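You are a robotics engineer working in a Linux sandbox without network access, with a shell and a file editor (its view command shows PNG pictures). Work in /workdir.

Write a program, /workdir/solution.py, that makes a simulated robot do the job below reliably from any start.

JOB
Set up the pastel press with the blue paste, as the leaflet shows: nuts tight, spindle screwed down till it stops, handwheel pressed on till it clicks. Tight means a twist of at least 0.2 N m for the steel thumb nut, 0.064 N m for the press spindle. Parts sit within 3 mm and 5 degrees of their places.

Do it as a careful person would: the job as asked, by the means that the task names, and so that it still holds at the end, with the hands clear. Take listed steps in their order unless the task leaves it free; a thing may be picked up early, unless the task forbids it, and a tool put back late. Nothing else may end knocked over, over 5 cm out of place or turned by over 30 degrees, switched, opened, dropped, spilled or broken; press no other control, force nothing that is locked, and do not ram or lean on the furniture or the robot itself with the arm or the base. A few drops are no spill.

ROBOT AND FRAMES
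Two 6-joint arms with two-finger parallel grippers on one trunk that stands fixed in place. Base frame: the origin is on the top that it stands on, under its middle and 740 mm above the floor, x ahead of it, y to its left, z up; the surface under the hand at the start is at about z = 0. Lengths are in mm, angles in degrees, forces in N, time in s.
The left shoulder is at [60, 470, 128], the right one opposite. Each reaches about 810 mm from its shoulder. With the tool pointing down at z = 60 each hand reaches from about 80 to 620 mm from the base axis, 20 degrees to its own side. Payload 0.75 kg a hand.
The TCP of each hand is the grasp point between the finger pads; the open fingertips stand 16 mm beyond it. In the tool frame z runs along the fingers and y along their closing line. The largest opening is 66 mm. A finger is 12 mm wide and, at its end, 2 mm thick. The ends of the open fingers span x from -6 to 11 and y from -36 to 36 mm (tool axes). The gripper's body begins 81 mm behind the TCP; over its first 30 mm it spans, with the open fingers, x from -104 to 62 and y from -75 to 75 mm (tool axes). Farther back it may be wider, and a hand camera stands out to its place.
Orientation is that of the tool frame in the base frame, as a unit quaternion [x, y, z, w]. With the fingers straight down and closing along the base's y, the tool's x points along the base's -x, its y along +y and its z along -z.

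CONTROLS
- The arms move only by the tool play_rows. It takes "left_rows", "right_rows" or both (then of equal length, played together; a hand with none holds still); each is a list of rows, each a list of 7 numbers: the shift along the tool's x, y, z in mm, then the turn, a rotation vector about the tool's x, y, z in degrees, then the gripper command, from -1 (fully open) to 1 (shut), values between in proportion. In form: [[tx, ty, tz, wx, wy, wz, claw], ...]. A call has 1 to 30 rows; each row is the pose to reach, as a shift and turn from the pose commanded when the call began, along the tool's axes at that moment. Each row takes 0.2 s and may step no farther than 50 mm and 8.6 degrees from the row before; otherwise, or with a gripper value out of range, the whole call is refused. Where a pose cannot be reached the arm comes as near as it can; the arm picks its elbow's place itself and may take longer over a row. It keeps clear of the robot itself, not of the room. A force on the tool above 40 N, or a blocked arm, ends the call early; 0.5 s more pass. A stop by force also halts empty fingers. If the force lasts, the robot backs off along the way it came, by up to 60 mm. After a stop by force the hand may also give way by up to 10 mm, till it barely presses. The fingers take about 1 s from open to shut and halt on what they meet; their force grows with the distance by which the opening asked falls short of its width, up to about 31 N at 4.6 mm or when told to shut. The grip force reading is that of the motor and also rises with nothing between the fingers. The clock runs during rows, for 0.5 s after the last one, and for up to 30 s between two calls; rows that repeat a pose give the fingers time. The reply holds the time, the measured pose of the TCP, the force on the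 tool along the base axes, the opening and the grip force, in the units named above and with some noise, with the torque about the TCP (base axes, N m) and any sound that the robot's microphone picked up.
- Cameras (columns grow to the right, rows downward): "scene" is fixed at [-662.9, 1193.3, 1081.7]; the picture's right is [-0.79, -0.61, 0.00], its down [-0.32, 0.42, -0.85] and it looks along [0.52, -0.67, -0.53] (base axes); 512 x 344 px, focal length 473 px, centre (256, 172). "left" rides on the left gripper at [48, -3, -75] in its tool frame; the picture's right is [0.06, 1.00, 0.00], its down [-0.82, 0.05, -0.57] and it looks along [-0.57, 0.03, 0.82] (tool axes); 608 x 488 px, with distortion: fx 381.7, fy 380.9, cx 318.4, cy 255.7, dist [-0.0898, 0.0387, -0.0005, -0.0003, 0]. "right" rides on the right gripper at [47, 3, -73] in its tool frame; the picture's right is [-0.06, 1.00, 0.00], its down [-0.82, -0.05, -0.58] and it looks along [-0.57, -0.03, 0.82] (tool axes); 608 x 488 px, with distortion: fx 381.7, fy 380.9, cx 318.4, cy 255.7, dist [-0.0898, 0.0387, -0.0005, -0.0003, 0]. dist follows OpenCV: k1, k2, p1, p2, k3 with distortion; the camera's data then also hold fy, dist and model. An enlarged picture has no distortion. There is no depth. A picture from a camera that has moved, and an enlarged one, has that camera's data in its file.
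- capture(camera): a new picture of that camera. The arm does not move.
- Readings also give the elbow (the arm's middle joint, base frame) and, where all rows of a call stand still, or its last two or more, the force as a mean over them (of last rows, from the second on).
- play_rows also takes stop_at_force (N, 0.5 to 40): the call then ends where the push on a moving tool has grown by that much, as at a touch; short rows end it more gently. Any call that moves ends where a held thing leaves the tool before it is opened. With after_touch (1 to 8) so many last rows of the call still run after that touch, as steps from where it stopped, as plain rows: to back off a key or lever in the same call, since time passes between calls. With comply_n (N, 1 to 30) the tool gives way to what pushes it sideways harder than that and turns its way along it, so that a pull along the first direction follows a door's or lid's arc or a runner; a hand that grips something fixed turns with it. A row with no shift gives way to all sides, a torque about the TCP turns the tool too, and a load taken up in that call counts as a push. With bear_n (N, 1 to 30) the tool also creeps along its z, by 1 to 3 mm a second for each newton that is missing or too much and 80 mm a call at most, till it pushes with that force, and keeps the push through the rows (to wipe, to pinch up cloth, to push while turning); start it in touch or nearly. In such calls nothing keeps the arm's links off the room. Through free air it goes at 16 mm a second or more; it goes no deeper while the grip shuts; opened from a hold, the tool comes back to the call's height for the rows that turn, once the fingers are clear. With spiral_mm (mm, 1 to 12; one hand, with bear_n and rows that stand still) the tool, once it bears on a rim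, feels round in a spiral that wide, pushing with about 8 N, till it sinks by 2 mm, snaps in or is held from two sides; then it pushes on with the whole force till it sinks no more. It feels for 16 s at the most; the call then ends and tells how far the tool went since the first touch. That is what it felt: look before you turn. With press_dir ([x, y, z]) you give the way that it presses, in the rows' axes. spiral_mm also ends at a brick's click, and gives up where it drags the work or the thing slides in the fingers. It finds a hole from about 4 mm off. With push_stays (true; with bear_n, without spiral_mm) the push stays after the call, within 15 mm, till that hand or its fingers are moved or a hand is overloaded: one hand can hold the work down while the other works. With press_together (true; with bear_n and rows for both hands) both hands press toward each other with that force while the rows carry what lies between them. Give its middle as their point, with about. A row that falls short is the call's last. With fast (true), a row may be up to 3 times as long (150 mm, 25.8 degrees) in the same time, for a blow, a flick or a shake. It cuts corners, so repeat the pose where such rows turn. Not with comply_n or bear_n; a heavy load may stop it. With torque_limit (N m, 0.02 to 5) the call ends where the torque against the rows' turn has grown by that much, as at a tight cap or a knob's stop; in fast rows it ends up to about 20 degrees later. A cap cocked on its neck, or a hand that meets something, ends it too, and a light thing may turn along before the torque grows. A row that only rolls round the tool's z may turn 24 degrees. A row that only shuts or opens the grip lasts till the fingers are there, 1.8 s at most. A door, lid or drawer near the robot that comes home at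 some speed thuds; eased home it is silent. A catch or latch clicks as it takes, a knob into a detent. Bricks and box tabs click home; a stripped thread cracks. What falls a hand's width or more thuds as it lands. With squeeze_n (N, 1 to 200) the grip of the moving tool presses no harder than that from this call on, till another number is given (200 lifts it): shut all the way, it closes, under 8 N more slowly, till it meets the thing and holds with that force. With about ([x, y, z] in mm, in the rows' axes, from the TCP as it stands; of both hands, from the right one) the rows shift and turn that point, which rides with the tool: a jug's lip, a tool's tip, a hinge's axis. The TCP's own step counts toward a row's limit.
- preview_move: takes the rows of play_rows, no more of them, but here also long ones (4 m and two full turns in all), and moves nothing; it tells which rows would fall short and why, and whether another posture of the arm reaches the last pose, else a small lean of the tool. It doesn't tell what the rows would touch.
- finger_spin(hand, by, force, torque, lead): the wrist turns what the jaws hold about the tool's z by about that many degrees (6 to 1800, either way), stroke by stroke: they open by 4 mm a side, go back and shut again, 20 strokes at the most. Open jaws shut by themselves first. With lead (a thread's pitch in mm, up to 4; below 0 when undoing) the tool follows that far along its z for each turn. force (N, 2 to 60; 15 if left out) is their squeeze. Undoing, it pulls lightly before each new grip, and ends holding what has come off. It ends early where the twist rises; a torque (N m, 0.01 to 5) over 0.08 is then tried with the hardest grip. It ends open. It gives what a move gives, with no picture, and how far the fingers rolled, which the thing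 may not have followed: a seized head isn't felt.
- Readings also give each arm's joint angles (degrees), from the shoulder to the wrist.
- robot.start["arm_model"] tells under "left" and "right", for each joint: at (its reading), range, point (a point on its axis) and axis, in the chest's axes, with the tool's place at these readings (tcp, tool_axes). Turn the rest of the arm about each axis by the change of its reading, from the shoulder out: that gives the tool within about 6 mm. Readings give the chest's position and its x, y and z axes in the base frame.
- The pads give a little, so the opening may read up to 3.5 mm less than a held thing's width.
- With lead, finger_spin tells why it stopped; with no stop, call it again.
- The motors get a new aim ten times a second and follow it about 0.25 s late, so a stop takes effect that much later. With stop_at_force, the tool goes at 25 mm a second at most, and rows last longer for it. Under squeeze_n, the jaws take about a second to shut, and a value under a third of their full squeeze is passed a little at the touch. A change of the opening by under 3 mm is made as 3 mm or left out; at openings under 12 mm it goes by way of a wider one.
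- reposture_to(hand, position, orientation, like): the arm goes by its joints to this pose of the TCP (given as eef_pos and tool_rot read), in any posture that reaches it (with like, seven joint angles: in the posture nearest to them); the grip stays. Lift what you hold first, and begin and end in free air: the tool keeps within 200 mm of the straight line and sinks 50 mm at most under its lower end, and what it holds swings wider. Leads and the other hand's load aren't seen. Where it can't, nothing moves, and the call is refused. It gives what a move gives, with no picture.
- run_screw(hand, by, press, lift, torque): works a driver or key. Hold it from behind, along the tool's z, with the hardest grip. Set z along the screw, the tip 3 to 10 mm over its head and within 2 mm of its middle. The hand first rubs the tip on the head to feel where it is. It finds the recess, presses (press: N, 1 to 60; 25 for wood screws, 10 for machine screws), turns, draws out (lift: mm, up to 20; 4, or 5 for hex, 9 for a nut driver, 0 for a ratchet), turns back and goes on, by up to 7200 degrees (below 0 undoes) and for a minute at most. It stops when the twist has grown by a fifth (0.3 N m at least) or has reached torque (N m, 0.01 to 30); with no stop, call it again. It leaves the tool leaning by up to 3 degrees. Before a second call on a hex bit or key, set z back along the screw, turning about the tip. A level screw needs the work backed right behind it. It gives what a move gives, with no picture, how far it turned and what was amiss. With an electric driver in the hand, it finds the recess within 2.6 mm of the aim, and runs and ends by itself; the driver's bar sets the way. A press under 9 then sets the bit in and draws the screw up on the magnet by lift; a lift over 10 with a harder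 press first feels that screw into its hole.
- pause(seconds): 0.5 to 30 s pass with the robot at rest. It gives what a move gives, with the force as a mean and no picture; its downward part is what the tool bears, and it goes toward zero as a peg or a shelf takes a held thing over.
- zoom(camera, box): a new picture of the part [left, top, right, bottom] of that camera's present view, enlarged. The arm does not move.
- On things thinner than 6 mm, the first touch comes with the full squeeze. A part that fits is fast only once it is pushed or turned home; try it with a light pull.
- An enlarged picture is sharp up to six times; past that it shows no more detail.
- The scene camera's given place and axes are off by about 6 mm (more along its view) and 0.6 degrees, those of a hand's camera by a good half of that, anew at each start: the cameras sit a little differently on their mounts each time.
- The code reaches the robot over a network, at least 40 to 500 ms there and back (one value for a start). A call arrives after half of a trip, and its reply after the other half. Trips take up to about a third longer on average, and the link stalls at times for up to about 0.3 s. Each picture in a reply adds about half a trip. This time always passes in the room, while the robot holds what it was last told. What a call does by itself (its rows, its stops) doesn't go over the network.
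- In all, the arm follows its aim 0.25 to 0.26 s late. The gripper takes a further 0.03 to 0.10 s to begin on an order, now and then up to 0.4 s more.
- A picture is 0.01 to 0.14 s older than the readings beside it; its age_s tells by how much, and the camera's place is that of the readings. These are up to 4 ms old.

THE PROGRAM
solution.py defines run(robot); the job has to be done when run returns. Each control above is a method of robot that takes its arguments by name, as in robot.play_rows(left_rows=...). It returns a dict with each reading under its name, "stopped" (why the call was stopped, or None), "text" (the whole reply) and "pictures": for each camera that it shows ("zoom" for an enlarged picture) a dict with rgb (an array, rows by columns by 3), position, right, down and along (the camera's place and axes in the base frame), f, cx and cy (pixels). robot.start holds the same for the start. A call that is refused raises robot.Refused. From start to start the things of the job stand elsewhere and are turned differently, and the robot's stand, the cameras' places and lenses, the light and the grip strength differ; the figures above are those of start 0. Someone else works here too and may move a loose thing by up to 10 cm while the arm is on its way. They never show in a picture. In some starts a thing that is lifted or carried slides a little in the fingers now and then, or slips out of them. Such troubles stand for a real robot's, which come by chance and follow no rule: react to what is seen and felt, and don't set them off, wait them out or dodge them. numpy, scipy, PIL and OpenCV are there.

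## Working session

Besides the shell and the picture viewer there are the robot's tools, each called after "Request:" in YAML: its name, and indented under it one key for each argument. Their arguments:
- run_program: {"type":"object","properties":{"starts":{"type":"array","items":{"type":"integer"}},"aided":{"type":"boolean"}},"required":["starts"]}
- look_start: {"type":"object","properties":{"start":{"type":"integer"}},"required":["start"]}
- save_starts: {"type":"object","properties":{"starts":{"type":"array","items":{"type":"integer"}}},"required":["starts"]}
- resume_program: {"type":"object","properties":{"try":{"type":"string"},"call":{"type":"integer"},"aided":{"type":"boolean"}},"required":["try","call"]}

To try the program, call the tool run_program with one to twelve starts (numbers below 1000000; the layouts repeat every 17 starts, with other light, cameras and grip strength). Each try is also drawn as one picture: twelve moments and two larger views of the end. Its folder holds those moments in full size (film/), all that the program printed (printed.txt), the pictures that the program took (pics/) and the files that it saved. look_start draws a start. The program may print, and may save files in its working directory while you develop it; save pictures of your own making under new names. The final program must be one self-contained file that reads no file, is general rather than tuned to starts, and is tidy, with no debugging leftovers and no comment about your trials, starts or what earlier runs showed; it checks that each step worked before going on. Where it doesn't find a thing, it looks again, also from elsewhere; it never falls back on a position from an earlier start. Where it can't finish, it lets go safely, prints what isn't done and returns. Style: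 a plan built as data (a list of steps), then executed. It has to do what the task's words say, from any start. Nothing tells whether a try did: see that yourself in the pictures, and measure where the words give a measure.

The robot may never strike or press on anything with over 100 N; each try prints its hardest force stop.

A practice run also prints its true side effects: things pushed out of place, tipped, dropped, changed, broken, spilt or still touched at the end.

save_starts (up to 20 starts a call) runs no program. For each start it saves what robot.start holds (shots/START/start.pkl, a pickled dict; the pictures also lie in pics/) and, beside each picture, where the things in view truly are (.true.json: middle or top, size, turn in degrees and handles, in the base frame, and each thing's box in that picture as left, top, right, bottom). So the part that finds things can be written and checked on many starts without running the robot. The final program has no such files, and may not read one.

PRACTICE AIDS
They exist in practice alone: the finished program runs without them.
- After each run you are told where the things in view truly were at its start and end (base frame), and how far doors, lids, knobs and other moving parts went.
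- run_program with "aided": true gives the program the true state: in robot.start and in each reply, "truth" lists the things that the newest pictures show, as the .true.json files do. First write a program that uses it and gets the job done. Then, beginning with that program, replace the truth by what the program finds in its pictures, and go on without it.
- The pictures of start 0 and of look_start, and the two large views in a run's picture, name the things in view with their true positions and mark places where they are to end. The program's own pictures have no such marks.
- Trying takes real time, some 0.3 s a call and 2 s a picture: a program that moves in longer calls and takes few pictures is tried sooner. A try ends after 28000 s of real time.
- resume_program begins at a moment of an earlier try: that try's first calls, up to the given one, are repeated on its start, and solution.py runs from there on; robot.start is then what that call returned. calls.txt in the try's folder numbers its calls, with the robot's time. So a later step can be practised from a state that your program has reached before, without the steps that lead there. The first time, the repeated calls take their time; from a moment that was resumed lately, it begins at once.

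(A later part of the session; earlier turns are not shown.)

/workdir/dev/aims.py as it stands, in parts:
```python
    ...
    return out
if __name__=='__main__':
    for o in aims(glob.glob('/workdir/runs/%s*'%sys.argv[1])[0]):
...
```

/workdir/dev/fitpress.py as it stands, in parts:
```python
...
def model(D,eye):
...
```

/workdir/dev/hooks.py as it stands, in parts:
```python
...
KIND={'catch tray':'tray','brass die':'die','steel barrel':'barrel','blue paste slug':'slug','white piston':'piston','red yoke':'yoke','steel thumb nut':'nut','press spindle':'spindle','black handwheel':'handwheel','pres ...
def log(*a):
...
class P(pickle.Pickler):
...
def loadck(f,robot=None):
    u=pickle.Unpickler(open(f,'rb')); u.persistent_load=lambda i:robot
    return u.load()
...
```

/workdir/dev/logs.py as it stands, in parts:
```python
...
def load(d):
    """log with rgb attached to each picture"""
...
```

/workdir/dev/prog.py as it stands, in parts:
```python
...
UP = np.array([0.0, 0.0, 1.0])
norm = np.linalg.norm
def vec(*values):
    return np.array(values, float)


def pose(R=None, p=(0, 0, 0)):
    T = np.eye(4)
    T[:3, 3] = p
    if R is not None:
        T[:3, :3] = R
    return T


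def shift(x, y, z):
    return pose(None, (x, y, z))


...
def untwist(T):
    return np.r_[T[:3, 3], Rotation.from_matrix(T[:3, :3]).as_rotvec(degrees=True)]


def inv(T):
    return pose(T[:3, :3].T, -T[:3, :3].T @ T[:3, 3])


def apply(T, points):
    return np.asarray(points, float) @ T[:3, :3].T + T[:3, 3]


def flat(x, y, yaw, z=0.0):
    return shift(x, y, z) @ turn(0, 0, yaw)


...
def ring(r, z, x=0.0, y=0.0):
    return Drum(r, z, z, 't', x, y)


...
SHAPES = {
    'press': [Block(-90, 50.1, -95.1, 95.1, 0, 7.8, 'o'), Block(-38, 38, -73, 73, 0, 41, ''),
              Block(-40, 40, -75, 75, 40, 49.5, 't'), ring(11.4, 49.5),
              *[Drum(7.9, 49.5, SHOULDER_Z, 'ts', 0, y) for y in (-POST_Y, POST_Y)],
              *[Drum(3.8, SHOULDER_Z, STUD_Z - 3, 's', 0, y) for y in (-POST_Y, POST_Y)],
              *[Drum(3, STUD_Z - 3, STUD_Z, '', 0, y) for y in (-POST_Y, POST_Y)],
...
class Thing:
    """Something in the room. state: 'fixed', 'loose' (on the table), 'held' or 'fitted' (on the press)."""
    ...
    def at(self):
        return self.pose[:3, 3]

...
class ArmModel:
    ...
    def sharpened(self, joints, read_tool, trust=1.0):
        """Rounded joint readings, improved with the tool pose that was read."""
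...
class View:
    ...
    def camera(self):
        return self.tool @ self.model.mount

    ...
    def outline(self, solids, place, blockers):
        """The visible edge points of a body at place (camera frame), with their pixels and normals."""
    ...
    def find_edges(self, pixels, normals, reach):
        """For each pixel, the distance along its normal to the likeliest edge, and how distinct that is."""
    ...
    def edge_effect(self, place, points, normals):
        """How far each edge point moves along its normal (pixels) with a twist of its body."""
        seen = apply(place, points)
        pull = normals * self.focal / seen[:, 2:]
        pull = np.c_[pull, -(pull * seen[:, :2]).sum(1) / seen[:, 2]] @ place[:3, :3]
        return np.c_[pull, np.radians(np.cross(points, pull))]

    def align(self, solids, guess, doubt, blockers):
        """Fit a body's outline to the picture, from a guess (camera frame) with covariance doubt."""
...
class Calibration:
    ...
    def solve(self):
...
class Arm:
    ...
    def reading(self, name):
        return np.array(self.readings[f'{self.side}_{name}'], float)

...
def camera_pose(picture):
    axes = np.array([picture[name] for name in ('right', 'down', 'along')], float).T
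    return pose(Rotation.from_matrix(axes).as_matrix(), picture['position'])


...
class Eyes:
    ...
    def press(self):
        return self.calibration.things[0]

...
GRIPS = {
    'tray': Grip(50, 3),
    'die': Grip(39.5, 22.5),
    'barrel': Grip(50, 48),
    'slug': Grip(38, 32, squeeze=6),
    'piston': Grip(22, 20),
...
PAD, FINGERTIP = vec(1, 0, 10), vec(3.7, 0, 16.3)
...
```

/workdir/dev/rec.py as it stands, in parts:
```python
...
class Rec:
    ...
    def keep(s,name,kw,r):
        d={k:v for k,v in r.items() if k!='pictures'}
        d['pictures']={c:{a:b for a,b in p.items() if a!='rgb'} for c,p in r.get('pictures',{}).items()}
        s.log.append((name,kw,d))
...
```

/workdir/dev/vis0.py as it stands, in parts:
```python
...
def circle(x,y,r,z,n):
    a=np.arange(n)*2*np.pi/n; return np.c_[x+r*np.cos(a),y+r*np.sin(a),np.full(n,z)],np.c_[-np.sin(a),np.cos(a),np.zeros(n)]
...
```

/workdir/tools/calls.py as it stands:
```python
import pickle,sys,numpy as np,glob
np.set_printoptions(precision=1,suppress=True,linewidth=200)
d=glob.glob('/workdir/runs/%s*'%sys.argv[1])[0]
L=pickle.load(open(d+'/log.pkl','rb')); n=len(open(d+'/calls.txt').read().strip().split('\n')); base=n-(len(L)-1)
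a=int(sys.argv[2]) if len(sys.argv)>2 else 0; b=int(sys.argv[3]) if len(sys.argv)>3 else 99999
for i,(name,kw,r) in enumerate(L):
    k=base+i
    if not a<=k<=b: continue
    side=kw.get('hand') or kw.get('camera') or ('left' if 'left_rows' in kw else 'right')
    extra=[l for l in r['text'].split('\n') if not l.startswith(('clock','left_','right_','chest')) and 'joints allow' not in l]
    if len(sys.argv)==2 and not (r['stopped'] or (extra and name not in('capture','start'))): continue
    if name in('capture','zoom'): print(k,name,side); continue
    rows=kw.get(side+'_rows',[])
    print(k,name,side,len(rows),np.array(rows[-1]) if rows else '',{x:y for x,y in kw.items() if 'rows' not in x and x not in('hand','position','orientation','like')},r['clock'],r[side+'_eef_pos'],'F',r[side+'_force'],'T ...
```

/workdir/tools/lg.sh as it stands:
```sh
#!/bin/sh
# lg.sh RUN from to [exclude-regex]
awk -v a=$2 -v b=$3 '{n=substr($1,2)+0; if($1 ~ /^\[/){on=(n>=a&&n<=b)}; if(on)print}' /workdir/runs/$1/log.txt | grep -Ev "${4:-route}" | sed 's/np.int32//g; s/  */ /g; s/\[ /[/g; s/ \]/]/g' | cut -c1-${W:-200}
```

```bash
cd /workdir && cat > dev/corpus.py <<'EOF'
"""views of aided runs with the true poses of things (in the program's frame)"""
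import sys; sys.path[:0]=['/workdir/dev','/workdir/tools']
import numpy as np, cv2, pickle, glob, os, hooks
from prog import *
from hooks import KIND
np.set_printoptions(precision=2,suppress=True,linewidth=220)
class LazyView(View):
    @property
    def rgb(s):
        if CACHE.get('f')!=s.file: CACHE.update(f=s.file,rgb=cv2.imread(s.file)[:,:,::-1].copy())
        return CACHE['rgb']
    @rgb.setter
    def rgb(s,v): pass
CACHE={}
def views_of(run,ck=-1):
    d='/workdir/runs/'+run; L=pickle.load(open(d+'/log.pkl','rb'))
    f=hooks.loadck(sorted(glob.glob(d+'/ck/*.pkl'))[ck]); press=f.eyes.press; press.solids=SHAPES['press']
    W=press.pose@inv(shift(round((press.at[0]-10)/50)*50+10,round(press.at[1]/50)*50,0))
    files=[x for x in sorted(glob.glob(d+'/pics/*.png'),key=lambda f:int(os.path.basename(f).split('_')[0])) if not os.path.basename(x).startswith('000_')]
    out=[]; k=0; R=f.arms[0].readings
    for i,(n,kw,r) in enumerate(L):
        pics=r['pictures']
        if n=='capture' and kw['camera']!='scene':
            arm=f.arms[kw['camera']=='right']; p=dict(pics[kw['camera']],rgb=None)
            v=LazyView(p,arm.model,arm.model.sharpened(arm.joints,camera_pose(p)@inv(arm.model.read_mount),0.02),arm.opening)
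            v.file,v.call,v.run,v.arm=files[k],i,run,arm
            v.things=[press,Thing('holder',press.pose@shift(-25,-220,0))]
            for t in r.get('truth',[]):
                kind=KIND.get(t['name'])
                if kind and kind!='leaflet':
                    z=t['foot_top_z'][0]; z=177.7 if kind=='nut' and z==178 else 159.5 if kind=='spindle' and z in(159,160) else z
                    th=Thing(kind,W@flat(*t['centre'][:2],t['yaw']+90*(kind=='tray'),z)); th.tilt=t['tilt']; th.t=t
                    th.held=arm.reading('finger_force')>4 and norm(apply(v.tool,PAD)-t['centre'])<32 and abs(arm.opening-GRIPS[kind].width)<4
                    v.things.append(th)
            out.append(v)
        if i: k+=len(pics)
        R.update(r)
    return f,out
def draw(view,items,scale=1.0,crop=None):
    im=cv2.resize(view.rgb[:,:,::-1],None,fx=scale,fy=scale,interpolation=cv2.INTER_CUBIC).copy()
    for solids,place,c in items:
        _,px,_=view.outline(solids,place,[(view.fingers,inv(view.model.mount))])
        for u in px: cv2.circle(im,tuple(np.round(((u+.5)*scale-.5)*8).astype(int)),int(4*max(1,scale/2)),c,-1,cv2.LINE_AA,3)
    if crop is not None:
        (x,y),h=crop; im=cv2.getRectSubPix(im,(int(2*h*scale),int(2*h*scale)),(float(x*scale),float(y*scale)))
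    return im
def sheet(ims,cols,out='/workdir/tmp/a.png'):
    h=max(i.shape[0] for i in ims); w=max(i.shape[1] for i in ims); M=np.zeros((-(-len(ims)//cols)*h,cols*w,3),np.uint8)
    for k,i in enumerate(ims): M[k//cols*h:k//cols*h+i.shape[0],k%cols*w:k%cols*w+i.shape[1]]=i
    cv2.imwrite(out,M)
EOF
cat > dev/fitshape.py <<'EOF'
"""per-edge offsets of a shape: python3 dev/fitshape.py kind [runs]"""
from corpus import *
from dataclasses import replace
def split(solids):
    E=[]
    for s in solids:
        for c in s.drawn:
            if isinstance(s,Drum): E.append(replace(s,drawn='s') if c=='s' else ring(s.r,s.z1 if c=='t' else s.z0,s.x,s.y))
            else: E.append(replace(s,drawn=c))
    return E
def basis(e,P):
    if isinstance(e,Drum):
        rad=np.c_[(P[:,:2]-(e.x,e.y))/e.r,0*P[:,0]]
        return np.stack([rad,0*P+UP,0*P+(np.sign(e.x),0,0)],1)
    return np.stack([np.c_[np.sign(P[:,0])*(abs(P[:,0])>e.x1-.01),0*P[:,:2]],np.c_[0*P[:,0],np.sign(P[:,1])*(abs(P[:,1])>e.y1-.01),0*P[:,0]],0*P+UP],1)
def calibrate(kind,runs,solids=None,maxd=230,most=150):
    solids=solids or SHAPES[kind]; E=split(solids); obs=[]; cases=[]
    for run in runs:
        f,V=views_of(run); nheld=0
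        for v in V:
            for th in v.things[2:]:
                if th.kind==kind and th.tilt<=1 and norm(v.camera[:3,3]-th.t['centre'])<maxd:
                    nheld+=th.held
                    if not th.held or nheld<3: cases.append((v,th))
    cases=sorted(cases,key=lambda c:norm(c[0].camera[:3,3]-c[1].t['centre']))[:most]
    for v,th in cases:
        back=inv(v.camera); bl=[(v.fingers,inv(v.model.mount))]+[(o.solids,back@o.pose) for o in v.things if o is not th]
        doubt=np.diag((vec(.6,.6,.6,.7,.7,.5) if th.held else vec(.6,.6,.45,.2,.2,.4) if th.at[2]>40 else vec(1.2,1.2,.7,.2,.2,.4))**2)
        g=back@th.pose; fit=v.align(solids,g,doubt*2,bl)
        if fit.count<40 or fit.score<0.45: continue
        rows=[]
        for j,e in enumerate(E):
            try: pts,px,nm=v.outline([e],fit.pose,[(solids,fit.pose)]+bl)
            except ValueError: continue
            if len(pts)<3: continue
            off,st=v.find_edges(px,nm,4); J=v.edge_effect(fit.pose,pts,nm); S=np.zeros((len(pts),3*len(E)))
            S[:,3*j:3*j+3]=np.einsum('pi,pki->pk',J[:,:3],basis(e,pts)); rows.append(np.c_[J,S,off,st,0*off+j])
        obs.append((np.vstack(rows),np.linalg.inv(doubt),untwist(inv(g)@fit.pose),v,th,fit))
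    n=3*len(E); x=np.zeros(n); moves=np.zeros((len(obs),6))
    for it in range(25):
        H=np.eye(n)*1.0; b=np.zeros(n); keep=[]
        for k,(R,F,d,*_) in enumerate(obs):
            J,S,off,st=R[:,:6],R[:,6:6+n],R[:,-3],R[:,-2]
            w=st/(1+((off-J@moves[k]-S@x)/max(0.8,2.5-0.2*it))**2)**2*0.6
            A=np.linalg.inv(J.T*w@J+F); B=J.T*w@S; g=J.T@(w*off)-F@d
            H+=S.T*w@S-B.T@A@B; b+=S.T@(w*off)-B.T@A@g; keep.append((A,B,g))
        x=np.linalg.solve(H,b); moves=np.array([A@(g-B@x) for A,B,g in keep])
    res=np.vstack([np.c_[R[:,-3]-R[:,:6]@m-R[:,6:6+n]@x,R[:,-2:],R[:,-3]] for (R,*_),m in zip(obs,moves)])
    sd=np.sqrt(np.diag(np.linalg.inv(H))); print(kind,len(obs),'views, score',np.percentile([o[5].score for o in obs],[5,50]))
    for j,e in enumerate(E):
        r=res[res[:,2]==j]
        if len(r): print('  ',(e.r,e.z0,e.z1,e.drawn,e.x) if isinstance(e,Drum) else (e.x1,e.y1,e.z0,e.z1,e.drawn),'d',x[3*j:3*j+3],'sd',sd[3*j:3*j+3],'n',len(r),'in %.2f->%.2f'%(((abs(r[:,3])<1)&(r[:,1]>.2)).mean(),((abs(r[:,0])<1)&(r[:,1]>.2)).mean()),'mad %.2f'%np.median(abs(r[:,0])))
    held=np.array([o[4].held for o in obs]); D=np.array([o[2] for o in obs])
    for name,m in (('held',held),('free',~held)):
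        if m.any(): print('  ',name,m.sum(),'dz before %.2f+-%.2f after %.2f+-%.2f'%(D[m,2].mean(),D[m,2].std(),(D+moves)[m,2].mean(),(D+moves)[m,2].std()),'xy rms',np.sqrt((D[m,:2]**2).mean(0)),np.sqrt(((D+moves)[m,:2]**2).mean(0)))
    return obs
RUNS=['028_start%d'%k for k in (0,1,2,3,4,6,7,8,9,10,12)]
if __name__=='__main__':
    for kind in sys.argv[1:]: calibrate(kind,RUNS)
EOF
time python3 dev/fitshape.py tray die barrel slug piston yoke nut spindle handwheel
```

```text
tray 100 views, score [0.86 0.98]
   (54.7, 25.1, 0, 16, 't') d [-0.46 -0.02  0.12] sd [0.11 0.03 0.16] n 17362 in 0.94->0.94 mad 0.15
   held 22 dz before 0.34+-0.51 after 0.28+-0.49 xy rms [1.09 0.35] [0.78 0.35]
   free 78 dz before -0.15+-1.54 after -0.11+-1.16 xy rms [0.95 0.61] [0.92 0.62]
die 65 views, score [0.67 0.85]
   (10, 0, 12, 's', 0.0) d [0.85 0.01 0.  ] sd [0.05 1.   1.  ] n 64 in 0.02->0.81 mad 0.40
   (25, 20, 20, 't', 0.0) d [0.01 0.04 0.  ] sd [0.03 0.14 1.  ] n 5151 in 0.95->0.95 mad 0.12
   (25, 12, 12, 't', 0.0) d [-0.09 -0.07  0.  ] sd [0.03 0.15 1.  ] n 3217 in 0.78->0.79 mad 0.25
   (25, 12, 20, 's', 0.0) d [-0.04 -0.12  0.  ] sd [0.04 0.96 1.  ] n 419 in 0.95->0.95 mad 0.21
   (19.8, 30, 30, 't', 0.0) d [-0.02  0.    0.  ] sd [0.03 0.13 1.  ] n 4036 in 0.79->0.79 mad 0.22
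   (19.8, 20, 20, 't', 0.0) d [-0.02  0.03  0.  ] sd [0.03 0.14 1.  ] n 2294 in 0.74->0.74 mad 0.22
   (19.8, 20, 30, 's', 0.0) d [-0.05  0.05  0.  ] sd [0.03 0.98 1.  ] n 430 in 0.79->0.80 mad 0.31
   (18, 32, 32, 't', 0.0) d [0.   0.04 0.  ] sd [0.02 0.13 1.  ] n 4656 in 0.84->0.84 mad 0.19
   (11, 32, 32, 't', 0.0) d [-0.04  0.08  0.  ] sd [0.02 0.13 1.  ] n 2831 in 0.85->0.85 mad 0.15
   held 16 dz before 0.06+-0.28 after 0.04+-0.28 xy rms [0.34 0.22] [0.32 0.21]
   free 49 dz before 0.06+-0.36 after -0.02+-0.25 xy rms [0.5  0.29] [0.48 0.29]
barrel 80 views, score [0.61 0.81]
   (24.9, 0, 0, 't', 0.0) d [0.06 1.2  0.  ] sd [0.04 0.33 1.  ] n 1401 in 0.81->0.79 mad 0.24
   (24.9, 0, 69, 's', 0.0) d [ 0.08 -0.45  0.  ] sd [0.03 0.89 1.  ] n 3311 in 0.81->0.81 mad 0.18
   (24.2, 70, 70, 't', 0.0) d [0.11 0.21 0.  ] sd [0.02 0.1  1.  ] n 6695 in 0.66->0.67 mad 0.40
   (20.2, 70, 70, 't', 0.0) d [0.06 0.13 0.  ] sd [0.02 0.1  1.  ] n 5070 in 0.93->0.95 mad 0.16
   held 16 dz before 0.23+-0.44 after -0.12+-0.38 xy rms [0.42 0.4 ] [0.35 0.37]
   free 64 dz before 0.45+-0.47 after 0.01+-0.27 xy rms [0.42 0.4 ] [0.39 0.37]
slug 36 views, score [0.72 0.79]
   (19, 43, 43, 't', 0.0) d [-0.04  0.02  0.  ] sd [0.03 0.16 1.  ] n 3185 in 0.80->0.79 mad 0.16
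   (19, 3, 3, 't', 0.0) d [-0.05  0.01  0.  ] sd [0.04 0.22 1.  ] n 1643 in 0.96->0.96 mad 0.11
   (19, 3, 43, 's', 0.0) d [-0.07 -0.03  0.  ] sd [0.03 0.96 1.  ] n 1354 in 0.95->0.95 mad 0.11
   (16, 46, 46, 't', 0.0) d [-0.01  0.12  0.  ] sd [0.03 0.16 1.  ] n 2975 in 0.62->0.64 mad 0.23
   held 13 dz before 0.19+-0.31 after 0.23+-0.27 xy rms [0.43 0.36] [0.43 0.37]
   free 23 dz before -0.36+-0.44 after -0.18+-0.33 xy rms [0.42 0.43] [0.4  0.35]
piston 30 views, score [0.61 0.72]
   (19.3, 17, 17, 't', 0.0) d [-0.24  0.21  0.  ] sd [0.03 0.17 1.  ] n 2421 in 0.66->0.69 mad 0.39
   (19.3, 1.5, 1.5, 't', 0.0) d [0.44 0.55 0.  ] sd [0.04 0.19 1.  ] n 1180 in 0.85->0.97 mad 0.13
   (19.3, 1.5, 17, 's', 0.0) d [ 0.45 -0.09  0.  ] sd [0.04 0.98 1.  ] n 450 in 0.43->0.87 mad 0.15
   (11, 17, 31, 's', 0.0) d [0.03 0.04 0.  ] sd [0.03 1.   1.  ] n 286 in 0.81->0.85 mad 0.30
   (10, 32, 32, 't', 0.0) d [0.05 0.25 0.  ] sd [0.02 0.15 1.  ] n 1741 in 0.72->0.79 mad 0.25
   held 11 dz before 0.53+-0.45 after -0.09+-0.33 xy rms [0.6  0.56] [0.4  0.38]
   free 19 dz before 0.45+-0.42 after 0.02+-0.34 xy rms [0.4 0.5] [0.39 0.34]
yoke 130 views, score [0.66 0.85]
   (75, 17, 0, 14, 't') d [-0.07 -0.06 -0.3 ] sd [0.06 0.01 0.11] n 21218 in 0.90->0.89 mad 0.14
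   (75, 17, 0, 14, 'b') d [-0.09 -0.02  0.68] sd [0.07 0.02 0.14] n 6039 in 0.98->0.99 mad 0.11
   (75, 17, 0, 14, 's') d [-0.36 -0.2  -0.1 ] sd [0.07 0.03 0.96] n 1257 in 0.82->0.86 mad 0.24
   (13.7, 22, 22, 't', 0.0) d [ 0.25 -0.66  0.  ] sd [0.01 0.1  1.  ] n 7237 in 0.65->0.69 mad 0.37
   (13.7, 14, 14, 't', 0.0) d [0.19 0.62 0.  ] sd [0.02 0.11 1.  ] n 3732 in 0.64->0.68 mad 0.34
   (13.7, 14, 22, 's', 0.0) d [ 0.24 -0.15  0.  ] sd [0.03 0.99 1.  ] n 579 in 0.44->0.52 mad 0.92
   (6.6, 22, 22, 't', 0.0) d [0.05 0.22 0.  ] sd [0.01 0.1  1.  ] n 3272 in 0.79->0.99 mad 0.17
   (4.8, 14, 14, 't', -58.0) d [-0.14 -0.14  0.13] sd [0.03 0.12 0.08] n 487 in 0.77->0.81 mad 0.22
   (4.8, 14, 14, 't', 58.0) d [-0.1   0.25 -0.36] sd [0.03 0.12 0.09] n 852 in 0.80->0.83 mad 0.29
   held 15 dz before -0.19+-0.68 after 0.38+-0.62 xy rms [1.01 0.4 ] [0.37 0.44]
   free 115 dz before -0.65+-0.31 after -0.03+-0.16 xy rms [0.46 0.29] [0.27 0.23]
nut 102 views, score [0.66 0.82]
   (13, 4, 4, 't', 0.0) d [0.22 0.41 0.  ] sd [0.02 0.16 1.  ] n 3637 in 0.75->0.77 mad 0.42
   (13, 4, 14.2, 's', 0.0) d [-0.12 -0.06  0.  ] sd [0.03 0.99 1.  ] n 707 in 0.42->0.47 mad 1.09
   (12.7, 15, 15, 't', 0.0) d [ 0.26 -0.17  0.  ] sd [0.02 0.13 1.  ] n 7798 in 0.83->0.89 mad 0.16
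   (4.3, 15, 15, 't', 0.0) d [-0.   -0.11  0.  ] sd [0.01 0.13 1.  ] n 2613 in 0.98->0.99 mad 0.15
   held 14 dz before 1.02+-0.34 after 0.07+-0.34 xy rms [0.51 0.37] [0.36 0.27]
   free 88 dz before 1.06+-0.39 after -0.04+-0.24 xy rms [0.38 0.41] [0.24 0.3 ]
spindle 44 views, score [0.65 0.78]
   (4.7, 0, 0, 't', 0.0) d [-0.14  0.95  0.  ] sd [0.1  0.43 1.  ] n 193 in 0.62->0.64 mad 0.47
   (5.7, 8, 46, 's', 0.0) d [0.26 0.03 0.  ] sd [0.04 1.   1.  ] n 242 in 0.61->0.82 mad 0.35
   (13.6, 60, 60, 't', 0.0) d [-0.15  0.62  0.  ] sd [0.02 0.17 1.  ] n 2250 in 0.91->0.87 mad 0.16
   (13.6, 46, 46, 't', 0.0) d [0.07 1.07 0.  ] sd [0.04 0.2  1.  ] n 1156 in 0.69->0.78 mad 0.41
   (13.6, 46, 60, 's', 0.0) d [ 0.33 -0.11  0.  ] sd [0.04 0.98 1.  ] n 362 in 0.46->0.57 mad 0.41
   (5, 60, 71.5, 's', 0.0) d [-0.01 -0.01  0.  ] sd [0.02 0.98 1.  ] n 331 in 0.94->0.94 mad 0.14
   (3.5, 73, 73, 't', 0.0) d [-0.04 -0.31  0.  ] sd [0.02 0.16 1.  ] n 561 in 0.50->0.84 mad 0.22
   held 6 dz before 0.10+-0.38 after 0.21+-0.32 xy rms [0.57 0.72] [0.25 0.64]
   free 38 dz before -0.15+-0.57 after -0.01+-0.19 xy rms [0.48 0.46] [0.29 0.31]
handwheel 33 views, score [0.56 0.64]
   (28.3, 16, 16, 't', 0.0) d [0.02 0.12 0.  ] sd [0.05 0.21 1.  ] n 4612 in 0.86->0.86 mad 0.14
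   (28.3, 4, 4, 't', 0.0) d [0.01 0.04 0.  ] sd [0.05 0.24 1.  ] n 1843 in 0.79->0.79 mad 0.21
   (28.3, 4, 16, 's', 0.0) d [-0.05 -0.01  0.  ] sd [0.06 0.99 1.  ] n 318 in 0.68->0.68 mad 0.40
   (20.9, 16, 16, 't', 0.0) d [ 0.04 -0.01  0.  ] sd [0.04 0.21 1.  ] n 3397 in 0.22->0.22 mad 0.60
   held 8 dz before 0.29+-0.34 after 0.15+-0.33 xy rms [0.39 0.39] [0.39 0.39]
   free 25 dz before 0.11+-0.15 after -0.03+-0.13 xy rms [0.55 0.36] [0.54 0.37]
real	1m46.870s
user	1m44.920s
sys	0m1.102s
```

```bash
cd /workdir && cat > tmp/t10.py <<'EOF'
import sys; sys.path[:0]=['/workdir/dev']
from corpus import *
ims=[]
for run,call,c,h in [('028_start3',83,(300,330),110),('028_start3',70,None,0),('028_start6',223,(325,110),140),('028_start10',226,(325,250),110),('028_start7',214,(320,200),130),('028_start12',357,(320,220),90),('028_start12',423,(320,220),110),('028_start12',546,(320,220),170),('028_start0',150,(320,220),150)]:
    im=cv2.imread(f'/workdir/runs/{run}/pics/%03d_left.png'%call)
    f,V=views_of(run); v=[v for v in V if v.call==call][0]
    if c is None: c,h=(304,200),200
    ims.append(draw(v,[],220/h,(c,h)))
sheet(ims,3)
EOF
rm -f tmp/a.png; python3 tmp/t10.py 2>&1 | grep -v WARN
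```

```text
(no output)
```

View /workdir/tmp/a.png

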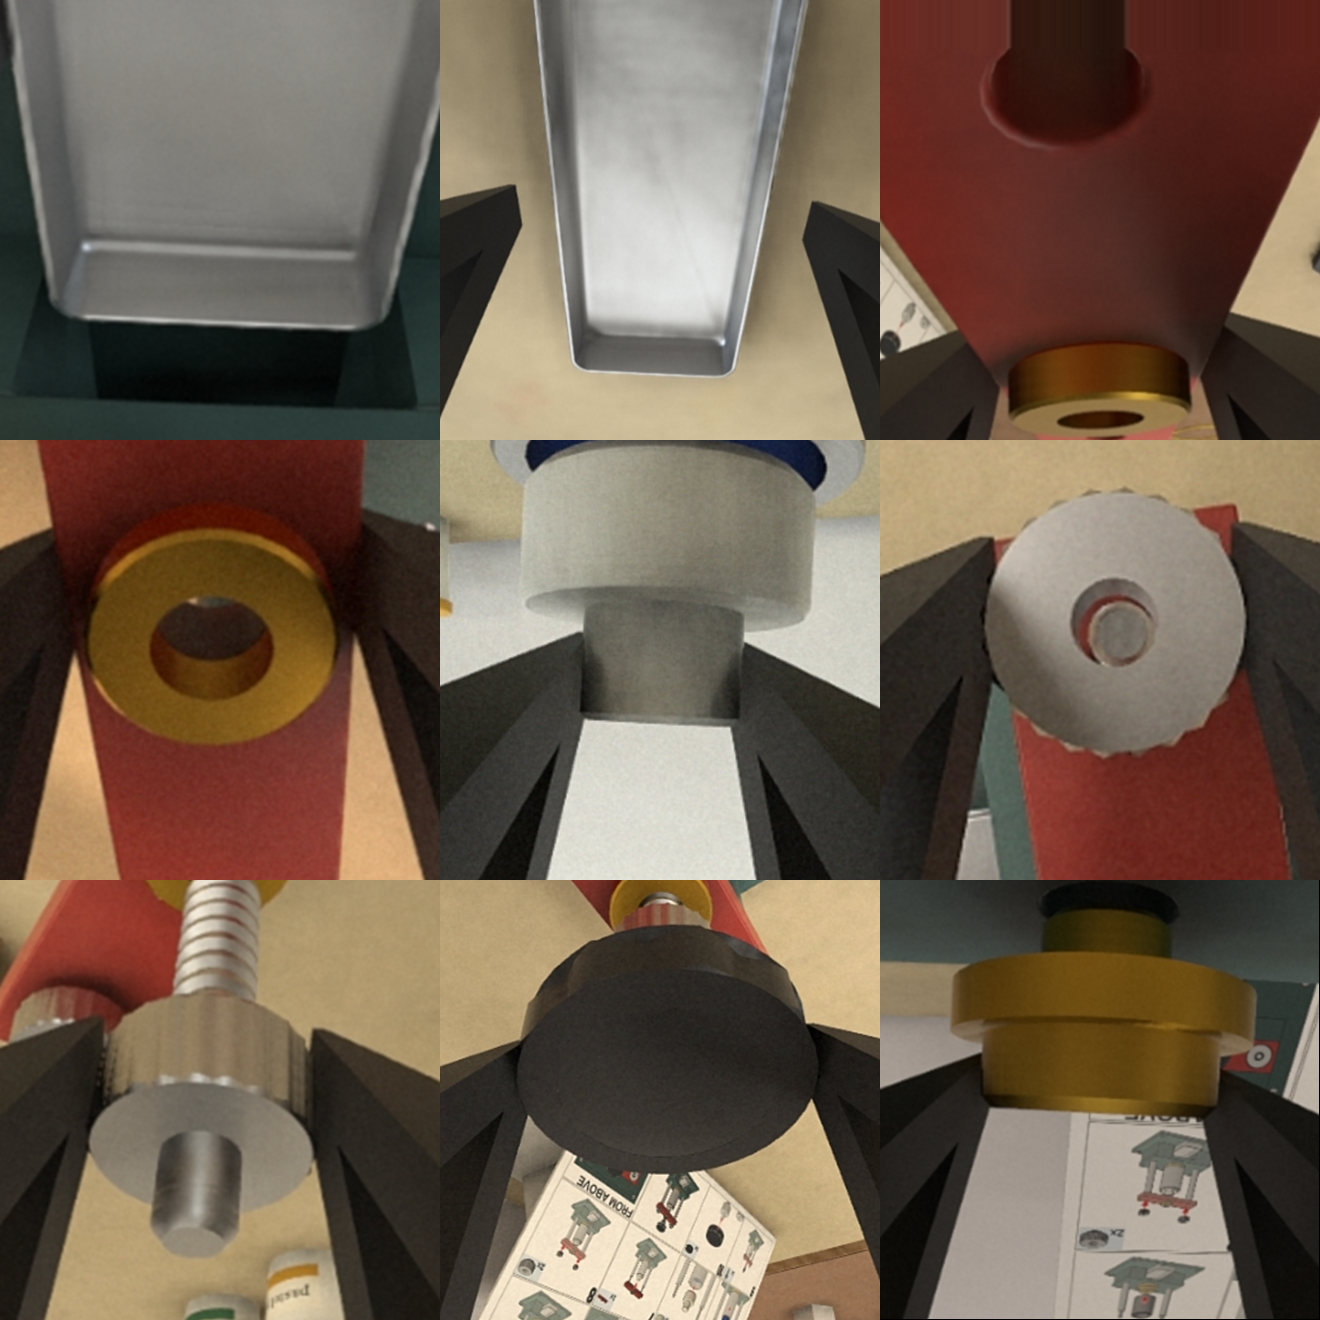

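```bash
cd /workdir && python3 - <<'EOF'
import re,glob,numpy as np
np.set_printoptions(precision=1,suppress=True,linewidth=200)
num=lambda s:[float(x) for x in re.findall(r'-?\d+\.?\d*',s)]
for f in sorted(glob.glob('/workdir/runs/028*/log.txt')):
    L=open(f).read().split('\n')
    for i,l in enumerate(L):
        if ' held ' in l:
            n=num(l); t=next(x for x in L[i:] if 'TRUTH' in x)
            if n[9]>n[1]+0.05 or n[1]<0.55 or np.abs(n[3:6]).max()>1.8: print(f.split('/')[-2][4:],int(n[0]),l.split()[2],n[1],np.array(n[3:6]),'slid',n[9],np.array(n[10:16]),'err',np.array(num(t)[1:4]),'tilt',num(t)[-2:])
EOF
python3 tools/calls.py 028_start9 116 126 | cut -c1-330; W=180 sh tools/lg.sh 028_start5 66 104 'route|settle'
```

```text
start0 83 tray 0.36 [0.  0.5 0.4] slid 0.96 [-0.2 -0.6  5.1  0.1  0.3 -0.1] err [-1.5 -0.6 -0.9] tilt [0.0, 0.55]
start0 103 tray 0.29 [-0.1  0.7  0.8] slid 0.99 [-1.1  0.   2.5 -0.1  6.6  0.1] err [-1.2 -0.4 -1.5] tilt [6.0, 6.63]
start0 215 slug 0.78 [-1.6  0.1 -2.9] slid 0.78 [-1.5  0.1 -2.9 -0.1 -0.2  0. ] err [ 0.8 -0.1 -0.1] tilt [0.0, 0.15]
start0 314 yoke 0.12 [-1.3  1.6 -1.3] slid 0.24 [ 3.1  0.1  2.6  0.1 -9.3 -0.1] err [ 0.6 -2.2 -0. ] tilt [30.0, 0.31]
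start0 319 yoke 0.52 [ 1.3  0.1 -0.8] slid 0.84 [ 0.1  0.2  0.1  0.1 -5.7  0.2] err [ 0.1 -0.5  0.9] tilt [6.0, 6.54]
start1 152 barrel 0.78 [0.1 0.  0. ] slid 0.84 [ 0.2  0.1 -0.  -0.2  0.5 -0. ] err [-1.2  1.4 -1.2] tilt [0.0, 0.73]
start1 199 piston 0.61 [-0.3 -0.2 -0.4] slid 0.69 [-1.  -0.3  0.5  0.   2.2 -0. ] err [0.4 0.1 0.5] tilt [0.0, 2.04]
start10 167 slug 0.83 [-1.6 -0.2 -2.9] slid 0.84 [-1.6 -0.2 -2.9  0.  -0.2  0. ] err [-0.2 -0.6 -0.1] tilt [0.0, 0.19]
start10 198 piston 0.59 [-1.2 -0.2 -1.6] slid 0.71 [-1.7 -0.2 -1.2 -0.   2.1  0. ] err [ 0.7  0.4 -0. ] tilt [0.0, 1.95]
start10 303 nut 0.79 [-0.5 -0.1 -0.7] slid 0.87 [-0.7 -0.1 -0.3 -0.1 -0.9 -0. ] err [ 0.3 -0.3 -0.9] tilt [0.0, 0.93]
start12 78 tray 0.88 [ 1.  -0.1 -1.1] slid 0.99 [-4.4  0.   2.7 -0.1  0.4  0.1] err [-4.2 -0.2  3. ] tilt [0.0, 0.49]
start12 203 piston 0.61 [-0.8 -0.1 -1.7] slid 0.67 [-1.7 -0.  -0.6  0.   2.8 -0. ] err [ 0.1 -0.1  0.7] tilt [0.0, 2.7]
start12 252 yoke 0.63 [-0.2  0.1 -0.4] slid 0.91 [-0.3 -0.   0.1  0.   2.   0.1] err [ 0.4 -2.2  0.3] tilt [2.0, 2.17]
start12 417 spindle 0.44 [-0.6 -0.4  0.5] slid 0.54 [-1.1 -0.5  1.4 -0.1  0.7  0.1] err [-0.   2.5  0.8] tilt [2.0, 0.96]
start12 423 spindle 0.52 [ 0.1  0.  -0.1] slid 0.54 [ 0.2  0.2 -0.4 -0.4 -3.8  0.1] err [-0.1  1.6  1.1] tilt [2.0, 0.15]
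start2 79 tray 0.87 [ 1.4 -0.1  1.2] slid 0.94 [ 0.9 -0.5  3.2  0.3 -0.5 -0.1] err [-1.3  0.3  1. ] tilt [0.0, 0.67]
start2 175 slug 0.8 [-0.8  0.1 -4.1] slid 0.8 [-0.8  0.1 -4.1 -0.   0.2  0. ] err [-0.5  0.9  0.1] tilt [0.0, 0.13]
start2 201 piston 0.52 [-1.3  0.2 -1.3] slid 0.63 [-1.6  0.2 -0.9 -0.   1.7  0. ] err [ 0.4  0.6 -0.1] tilt [0.0, 1.75]
start3 77 tray 0.92 [ 0.1 -0.4  0.2] slid 1.0 [-2.4  0.2  2.1 -0.1 -0.1  0.1] err [-2.2 -0.4  3.2] tilt [0.0, 0.16]
start5 90 tray 0.85 [-1.8  0.1 -0.9] slid 0.93 [ 3.3  2.8  9.  -0.2  0.2 -0.3] err [ 8.5 -2.9  9.4] tilt [0.0, 0.62]
start6 149 barrel 0.95 [ 0.7  0.1 -2.1] slid 0.95 [ 0.7  0.1 -2.1  0.1 -0.   0. ] err [-0.3 -0.4 -0.1] tilt [0.0, 0.28]
start6 199 piston 0.7 [ 0.2  0.1 -2.1] slid 0.75 [ 0.3  0.  -2.3  0.1  0.2  0. ] err [ 1.4 -0.1 -1.1] tilt [0.0, 0.61]
start6 248 yoke 0.42 [ 0.7 -0.1 -1.7] slid 0.8 [-0.2 -0.   0.2 -0.   1.6  0.1] err [ 0.2 -3.  -0.6] tilt [2.0, 1.4]
start6 261 yoke 0.34 [-0.4  0.1 -0.7] slid 0.73 [-0.7 -0.1  0.8 -0.   2.4  0.2] err [ 0.2 -4.  -0.6] tilt [2.0, 2.23]
start6 273 yoke 0.47 [ 0.4 -0.  -1.3] slid 0.68 [ 1.6  0.3 -2.8 -0.5  1.6 -0.1] err [ 1.1 -0.2 -0.8] tilt [3.0, 2.41]
start6 282 yoke 0.33 [ 1.3  0.  -0.6] slid 0.79 [-1.1 -0.4  1.8  0.5 -4.8  0.1] err [ 0.4 -2.8 -0.4] tilt [5.0, 4.83]
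start6 292 yoke 0.47 [ 0.3 -0.  -1.5] slid 0.76 [-0.2  0.   0.2  0.   1.9  0. ] err [ 1.  -2.9 -0.6] tilt [3.0, 2.21]
start6 309 yoke 0.4 [ 0.  -0.1 -1.2] slid 0.7 [-1.2 -0.1  1.5  0.1  3.   0.1] err [ 0.5 -4.8  0.7] tilt [3.0, 3.08]
start7 78 tray 0.91 [-0.3 -0.2 -0.1] slid 0.99 [-0.2  0.9 -0.3 -0.1  0.1 -0.4] err [-1.6 -1.   1.2] tilt [0.0, 0.4]
start7 211 piston 0.6 [-0.2 -0.1 -1.8] slid 0.7 [-1.4  0.5  0.1  0.  -0.3 -0. ] err [ 0.1 -0.2 -0.6] tilt [0.0, 0.28]
start8 79 tray 0.92 [ 0.8 -0.1  1.9] slid 0.96 [-3.3 -0.2  5.3 -0.1  0.4 -0.2] err [-0.2 -0.3 -0.6] tilt [0.0, 0.48]
start8 85 tray 0.88 [ 2.7 -0.   0.7] slid 1.0 [ 0.  -0.   4.3  0.  -0.   0.1] err [ 2.6 -0.8  2.8] tilt [0.0, 0.28]
116 play_rows left 8 [ 0.6  1.1  0.3  0.   0.   0.  -0.7] {} 232.9 [172.2, 270.6, 51.1] F [0.5, -1.3, 2.2] T [0.11, 0.03, -0.03] w 55.4 0.1 None []
117 play_rows left 3 [-5.   0.4  4.9  0.   0.   0.  -0.7] {} 234.1 [172.3, 270.4, 43.7] F [0.9, -0.8, 1.4] T [0.12, 0.07, -0.01] w 55.4 0.1 None []
118 play_rows left 3 [-5.   0.4  4.9  0.   0.   0.  -0.7] {} 235.4 [171.8, 270.5, 36.5] F [1.3, -1.1, 1.8] T [0.12, 0.04, -0.04] w 55.4 0.0 None []
119 play_rows left 1 [0. 0. 0. 0. 0. 0. 1.] {'squeeze_n': 200} 237.2 [171.5, 270.7, 36.3] F [3.3, -3.0, 8.0] T [-0.03, -0.04, 0.03] w 38.6 32.8 None []
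120 play_rows left 7 [ 27.1  -1.6 -36.1  -0.2  -2.1   0.5   1. ] {} 239.3 [172.2, 270.5, 69.8] F [-0.4, 0.8, -6.0] T [-0.12, -0.07, 0.04] w 38.6 33.3 None []
121 play_rows left 18 [ -75.5  -39.6 -107.6  -60.3   -7.1   66.6    1. ] {} 244.1 [208.1, 144.3, 91.0] F [0.0, -0.7, -4.9] T [0.1, 0.03, 0.12] w 38.6 32.5 None []
122 play_rows left 17 [ -7.6 208.4  -6.4 -17.4   6.5  25.5   1. ] {} 247.4 [223.7, 27.0, 124.9] F [-0.1, 2.0, 0.0] T [-0.11, 0.0, -0.04] w 0.0 24.2 stopped in row 11 (left hand): the held thing left the tool; the commanded pose is now the measured one ['heard: thud', 'stopped in row 11 (left hand): the held thing left the tool; 
123 play_rows left 1 [0.  0.  0.  0.  0.  0.  0.7] {} 248.5 [224.4, 26.6, 125.4] F [0.3, 0.0, 0.1] T [-0.08, 0.07, 0.01] w 10.0 0.0 None []
124 reposture_to left 0  {} 249.4 [224.5, 26.7, 125.7] F [0.6, 2.6, -2.9] T [-0.1, -0.03, -0.09] w 10.0 0.0 None []
125 play_rows left 6 [ 32.1   0.1 -26.6  -1.   -0.1  -0.9   0.7] {} 251.3 [228.7, 26.4, 157.2] F [0.2, 0.2, -1.9] T [-0.04, -0.04, 0.0] w 10.0 0.1 None []
126 play_rows left 8 [  0.5 -36.1 -90.2 -12.3 -18.3   6.   -1. ] {} 253.6 [169.8, 61.0, 232.5] F [1.2, -5.0, 1.4] T [0.14, -0.02, 0.07] w 65.9 0.0 None []
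[66] CHECKPOINT survey 141.6
[66] ACTION deliver tray 141.6
[66] GRIP tray left cost 6.82 lean 0.0 [210.53 387.47 0.]
[68] sight tray 1.0 154 [-0.68 0.41 -2.42 -0.01 0.04 -0.65]
[69] ! cut short chest axes: [[1.0, 0.0, 0.0], [0.0, 1.0, 0.0], [0.0, 0.0, 1.0]]
[69] TROUBLE the left hand was stopped on its way
[71] ACTION deliver tray 150.3
[71] GRIP tray left cost 6.9 lean 0.0 [209.98 387.76 0.]
[73] sight tray 0.15 157 [0.44 -1.31 0.19 0.01 0. -0.]
[73] TROUBLE the tray is not where it was
[74] ACTION deliver tray 154.1
[78] rated [('tray', 0.89, 0.89, [276.0, 360.0]), ('tray', 0.46, 0.53, [311.0, 376.0])]
[78] GRIP tray left cost 6.31 lean 0.0 [276.44 360.25 0.]
[80] sight tray 0.99 145 [-5.85 -4.52 -2.28 -0.02 0.06 0.03]
[82] sight tray 0.88 260 [4.15 2.53 1.01 -0.06 -0.25 0.1]
[83] lower 18.14 [274.24 357.52] [1.4 0. 2.7]
[84] lower 11.26 [274.13 357.52] [0.7 -0.3 2.1]
[85] lower 4.16 [273.26 357.79] [1. 0.1 2.7]
[86] lower -0.07 [273.95 357.61] [0.8 -1.1 2.2]
[87] gripped [0.2 0.54 -0.06] 50.3 26.8 [0.2 -1. 5.8]
[90] held tray 0.85 295 [-1.8 0.12 -0.93 0.02 -0.1 -0.24] slid 0.93 [3.31 2.82 8.99 -0.18 0.23 -0.28]
[90] sight press 0.97 269 [-0.41 0.69 -0.09 0.06 -0.03 0.01]
[90] hover [-0.07 3.94 22.65 0.18 0.59 0.08]
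[90] TRUTH tray true-believed [8.48 -2.91 9.36] at [-95. 1. 54.] yaw -90.0 tilt 0 believed tilt 0.62
[97] held tray 0.92 242 [-0.03 -0.01 -0.08 -0.02 -0.01 -0.01] slid 0.92 [-0.03 -0.01 -0.08 -0.05 -0.02 -0.01]
[97] sight press 0.95 126 [0.01 0.16 0.34 -0. -0.09 0.01]
[97] hover [-0.19 0.77 -1.8 0.33 0.13 0.05]
[97] TRUTH tray true-believed [8.67 -2.72 8.8] at [-95. -2. 29.] yaw -90.0 tilt 0 believed tilt 0.35
[98] lower 1.43 [216.19 -1.83] [-20.9 19.4 0.9]
[99] lower 0.3 [216.6 -1.77] [-20.3 21. 1.8]
[99] lowered 0.3 [-27.09 0.61 0.58 1.65 2.2 -0.08]
[102] check tray 0.38 117 [0.07 -0.76 0.36 0.09 -0.65 -0.33]
[102] TRUTH tray true-believed [-20.5 -4. 0.] at [-92. -4. 16.] yaw -86.0 tilt 8 believed tilt 0.0
[102] TROUBLE the tray does not sit as it should
[103] ACTION deliver tray 204.1Traceback (most recent call last):
  File "<stdin>", line 9, in <module>
IndexError: list index out of range
```

```bash
cd /workdir && python3 - <<'EOF'
import pickle,glob,collections,re
C=collections.Counter()
for f in sorted(glob.glob('/workdir/runs/028*/log.pkl')):
    L=pickle.load(open(f,'rb')); last={}
    for i,(n,kw,r) in enumerate(L):
        if i and n!='capture':
            for l in r['text'].split('\n'):
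                if not l.startswith(('clock','left_','right_','chest')):
                    C[re.sub(r'[\d.]+','#',l)[:260]]+=1
                    if 'reach' in l or 'passed its' in l or 'block' in l: print(f.split('/')[-2],i,l[:300])
        for t in r.get('truth',[]):
            if 'nut' in t['name']: continue
            o=last.get(t['name'])
            if o and t['foot_top_z'][0]<1 and max(abs(a-b) for a,b in zip(o[1]['centre'],t['centre']))>4: print('  MOVED',f.split('/')[-2],t['name'],o[0],o[1]['centre'],o[1]['yaw'],'->',i,t['centre'],t['yaw'],t['tilt'])
            last[t['name']]=(i,t)
for k,v in C.items(): print(v,k)
EOF
```

```text
  MOVED 028_start0 catch tray 100 [155.0, -102.0, 25.0] -90.0 -> 101 [155.0, -98.0, 14.0] -90.0 7
  MOVED 028_start0 blue paste slug 189 [280.0, 66.0, 23.0] 157.0 -> 190 [238.0, 139.0, 23.0] 155.0 0
028_start0 367 stopped in row 10 (right hand): the force on the tool passed its limit at 64 N (the readings are from after the stop); the commanded pose is now the measured one
028_start0 368 right hand out of reach, approached as far as the arm can: row 9 (row 9: joint 6 at its end (1 is at the shoulder); short by 1.0 mm and 14.0 degrees)
028_start1 670 right hand out of reach, approached as far as the arm can: row 18 (row 18: the arm would meet the robot's body; short by 17.0 mm and 1.0 degrees)
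028_start5 69 left hand out of reach, approached as far as the arm can: row 10 (row 10: the arm would meet the robot's body; short by 6.0 mm and 0.0 degrees)
  MOVED 028_start5 catch tray 68 [210.0, 386.0, 8.0] -67.0 -> 69 [279.0, 358.0, 8.0] -65.0 0
  MOVED 028_start5 catch tray 99 [220.0, -3.0, 26.0] -90.0 -> 100 [218.0, -4.0, 16.0] -86.0 8
028_start7 665 right hand out of reach, approached as far as the arm can: row 13 (row 13: the arm would meet the robot's body; short by 8.0 mm and 0.0 degrees)
  MOVED 028_start9 brass die 121 [215.0, 140.0, 74.0] -76.0 -> 122 [198.0, 62.0, 16.0] -102.0 0
  MOVED 028_start9 black handwheel 714 [399.0, -266.0, 9.0] 161.0 -> 715 [339.0, -343.0, 9.0] 161.0 0
2480 right joints allow a turn about the tool's z of: [#, -#]
1948 left joints allow a turn about the tool's z of: [#, -#]
187 stops so far: #, the hardest at # N
1 stopped in row # (right hand): the force on the tool passed its limit at # N (the readings are from after the stop); the commanded pose is now the measured one
1 right hand out of reach, approached as far as the arm can: row # (row #: joint # at its end (# is at the shoulder); short by # mm and # degrees)
29 stopped in row # (right hand): the torque grew by the amount asked; the commanded pose is now the measured one
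4 heard: snap
12 stopped in row # (left hand): the torque grew by the amount asked; the commanded pose is now the measured one
2 right hand out of reach, approached as far as the arm can: row # (row #: the arm would meet the robot's body; short by # mm and # degrees)
2 right joints allow a turn about the tool's z of: [#, #]
1 left hand out of reach, approached as far as the arm can: row # (row #: the arm would meet the robot's body; short by # mm and # degrees)
3 left joints allow a turn about the tool's z of: [#, #]
1 heard: thud
1 stopped in row # (left hand): the held thing left the tool; the commanded pose is now the measured one
```

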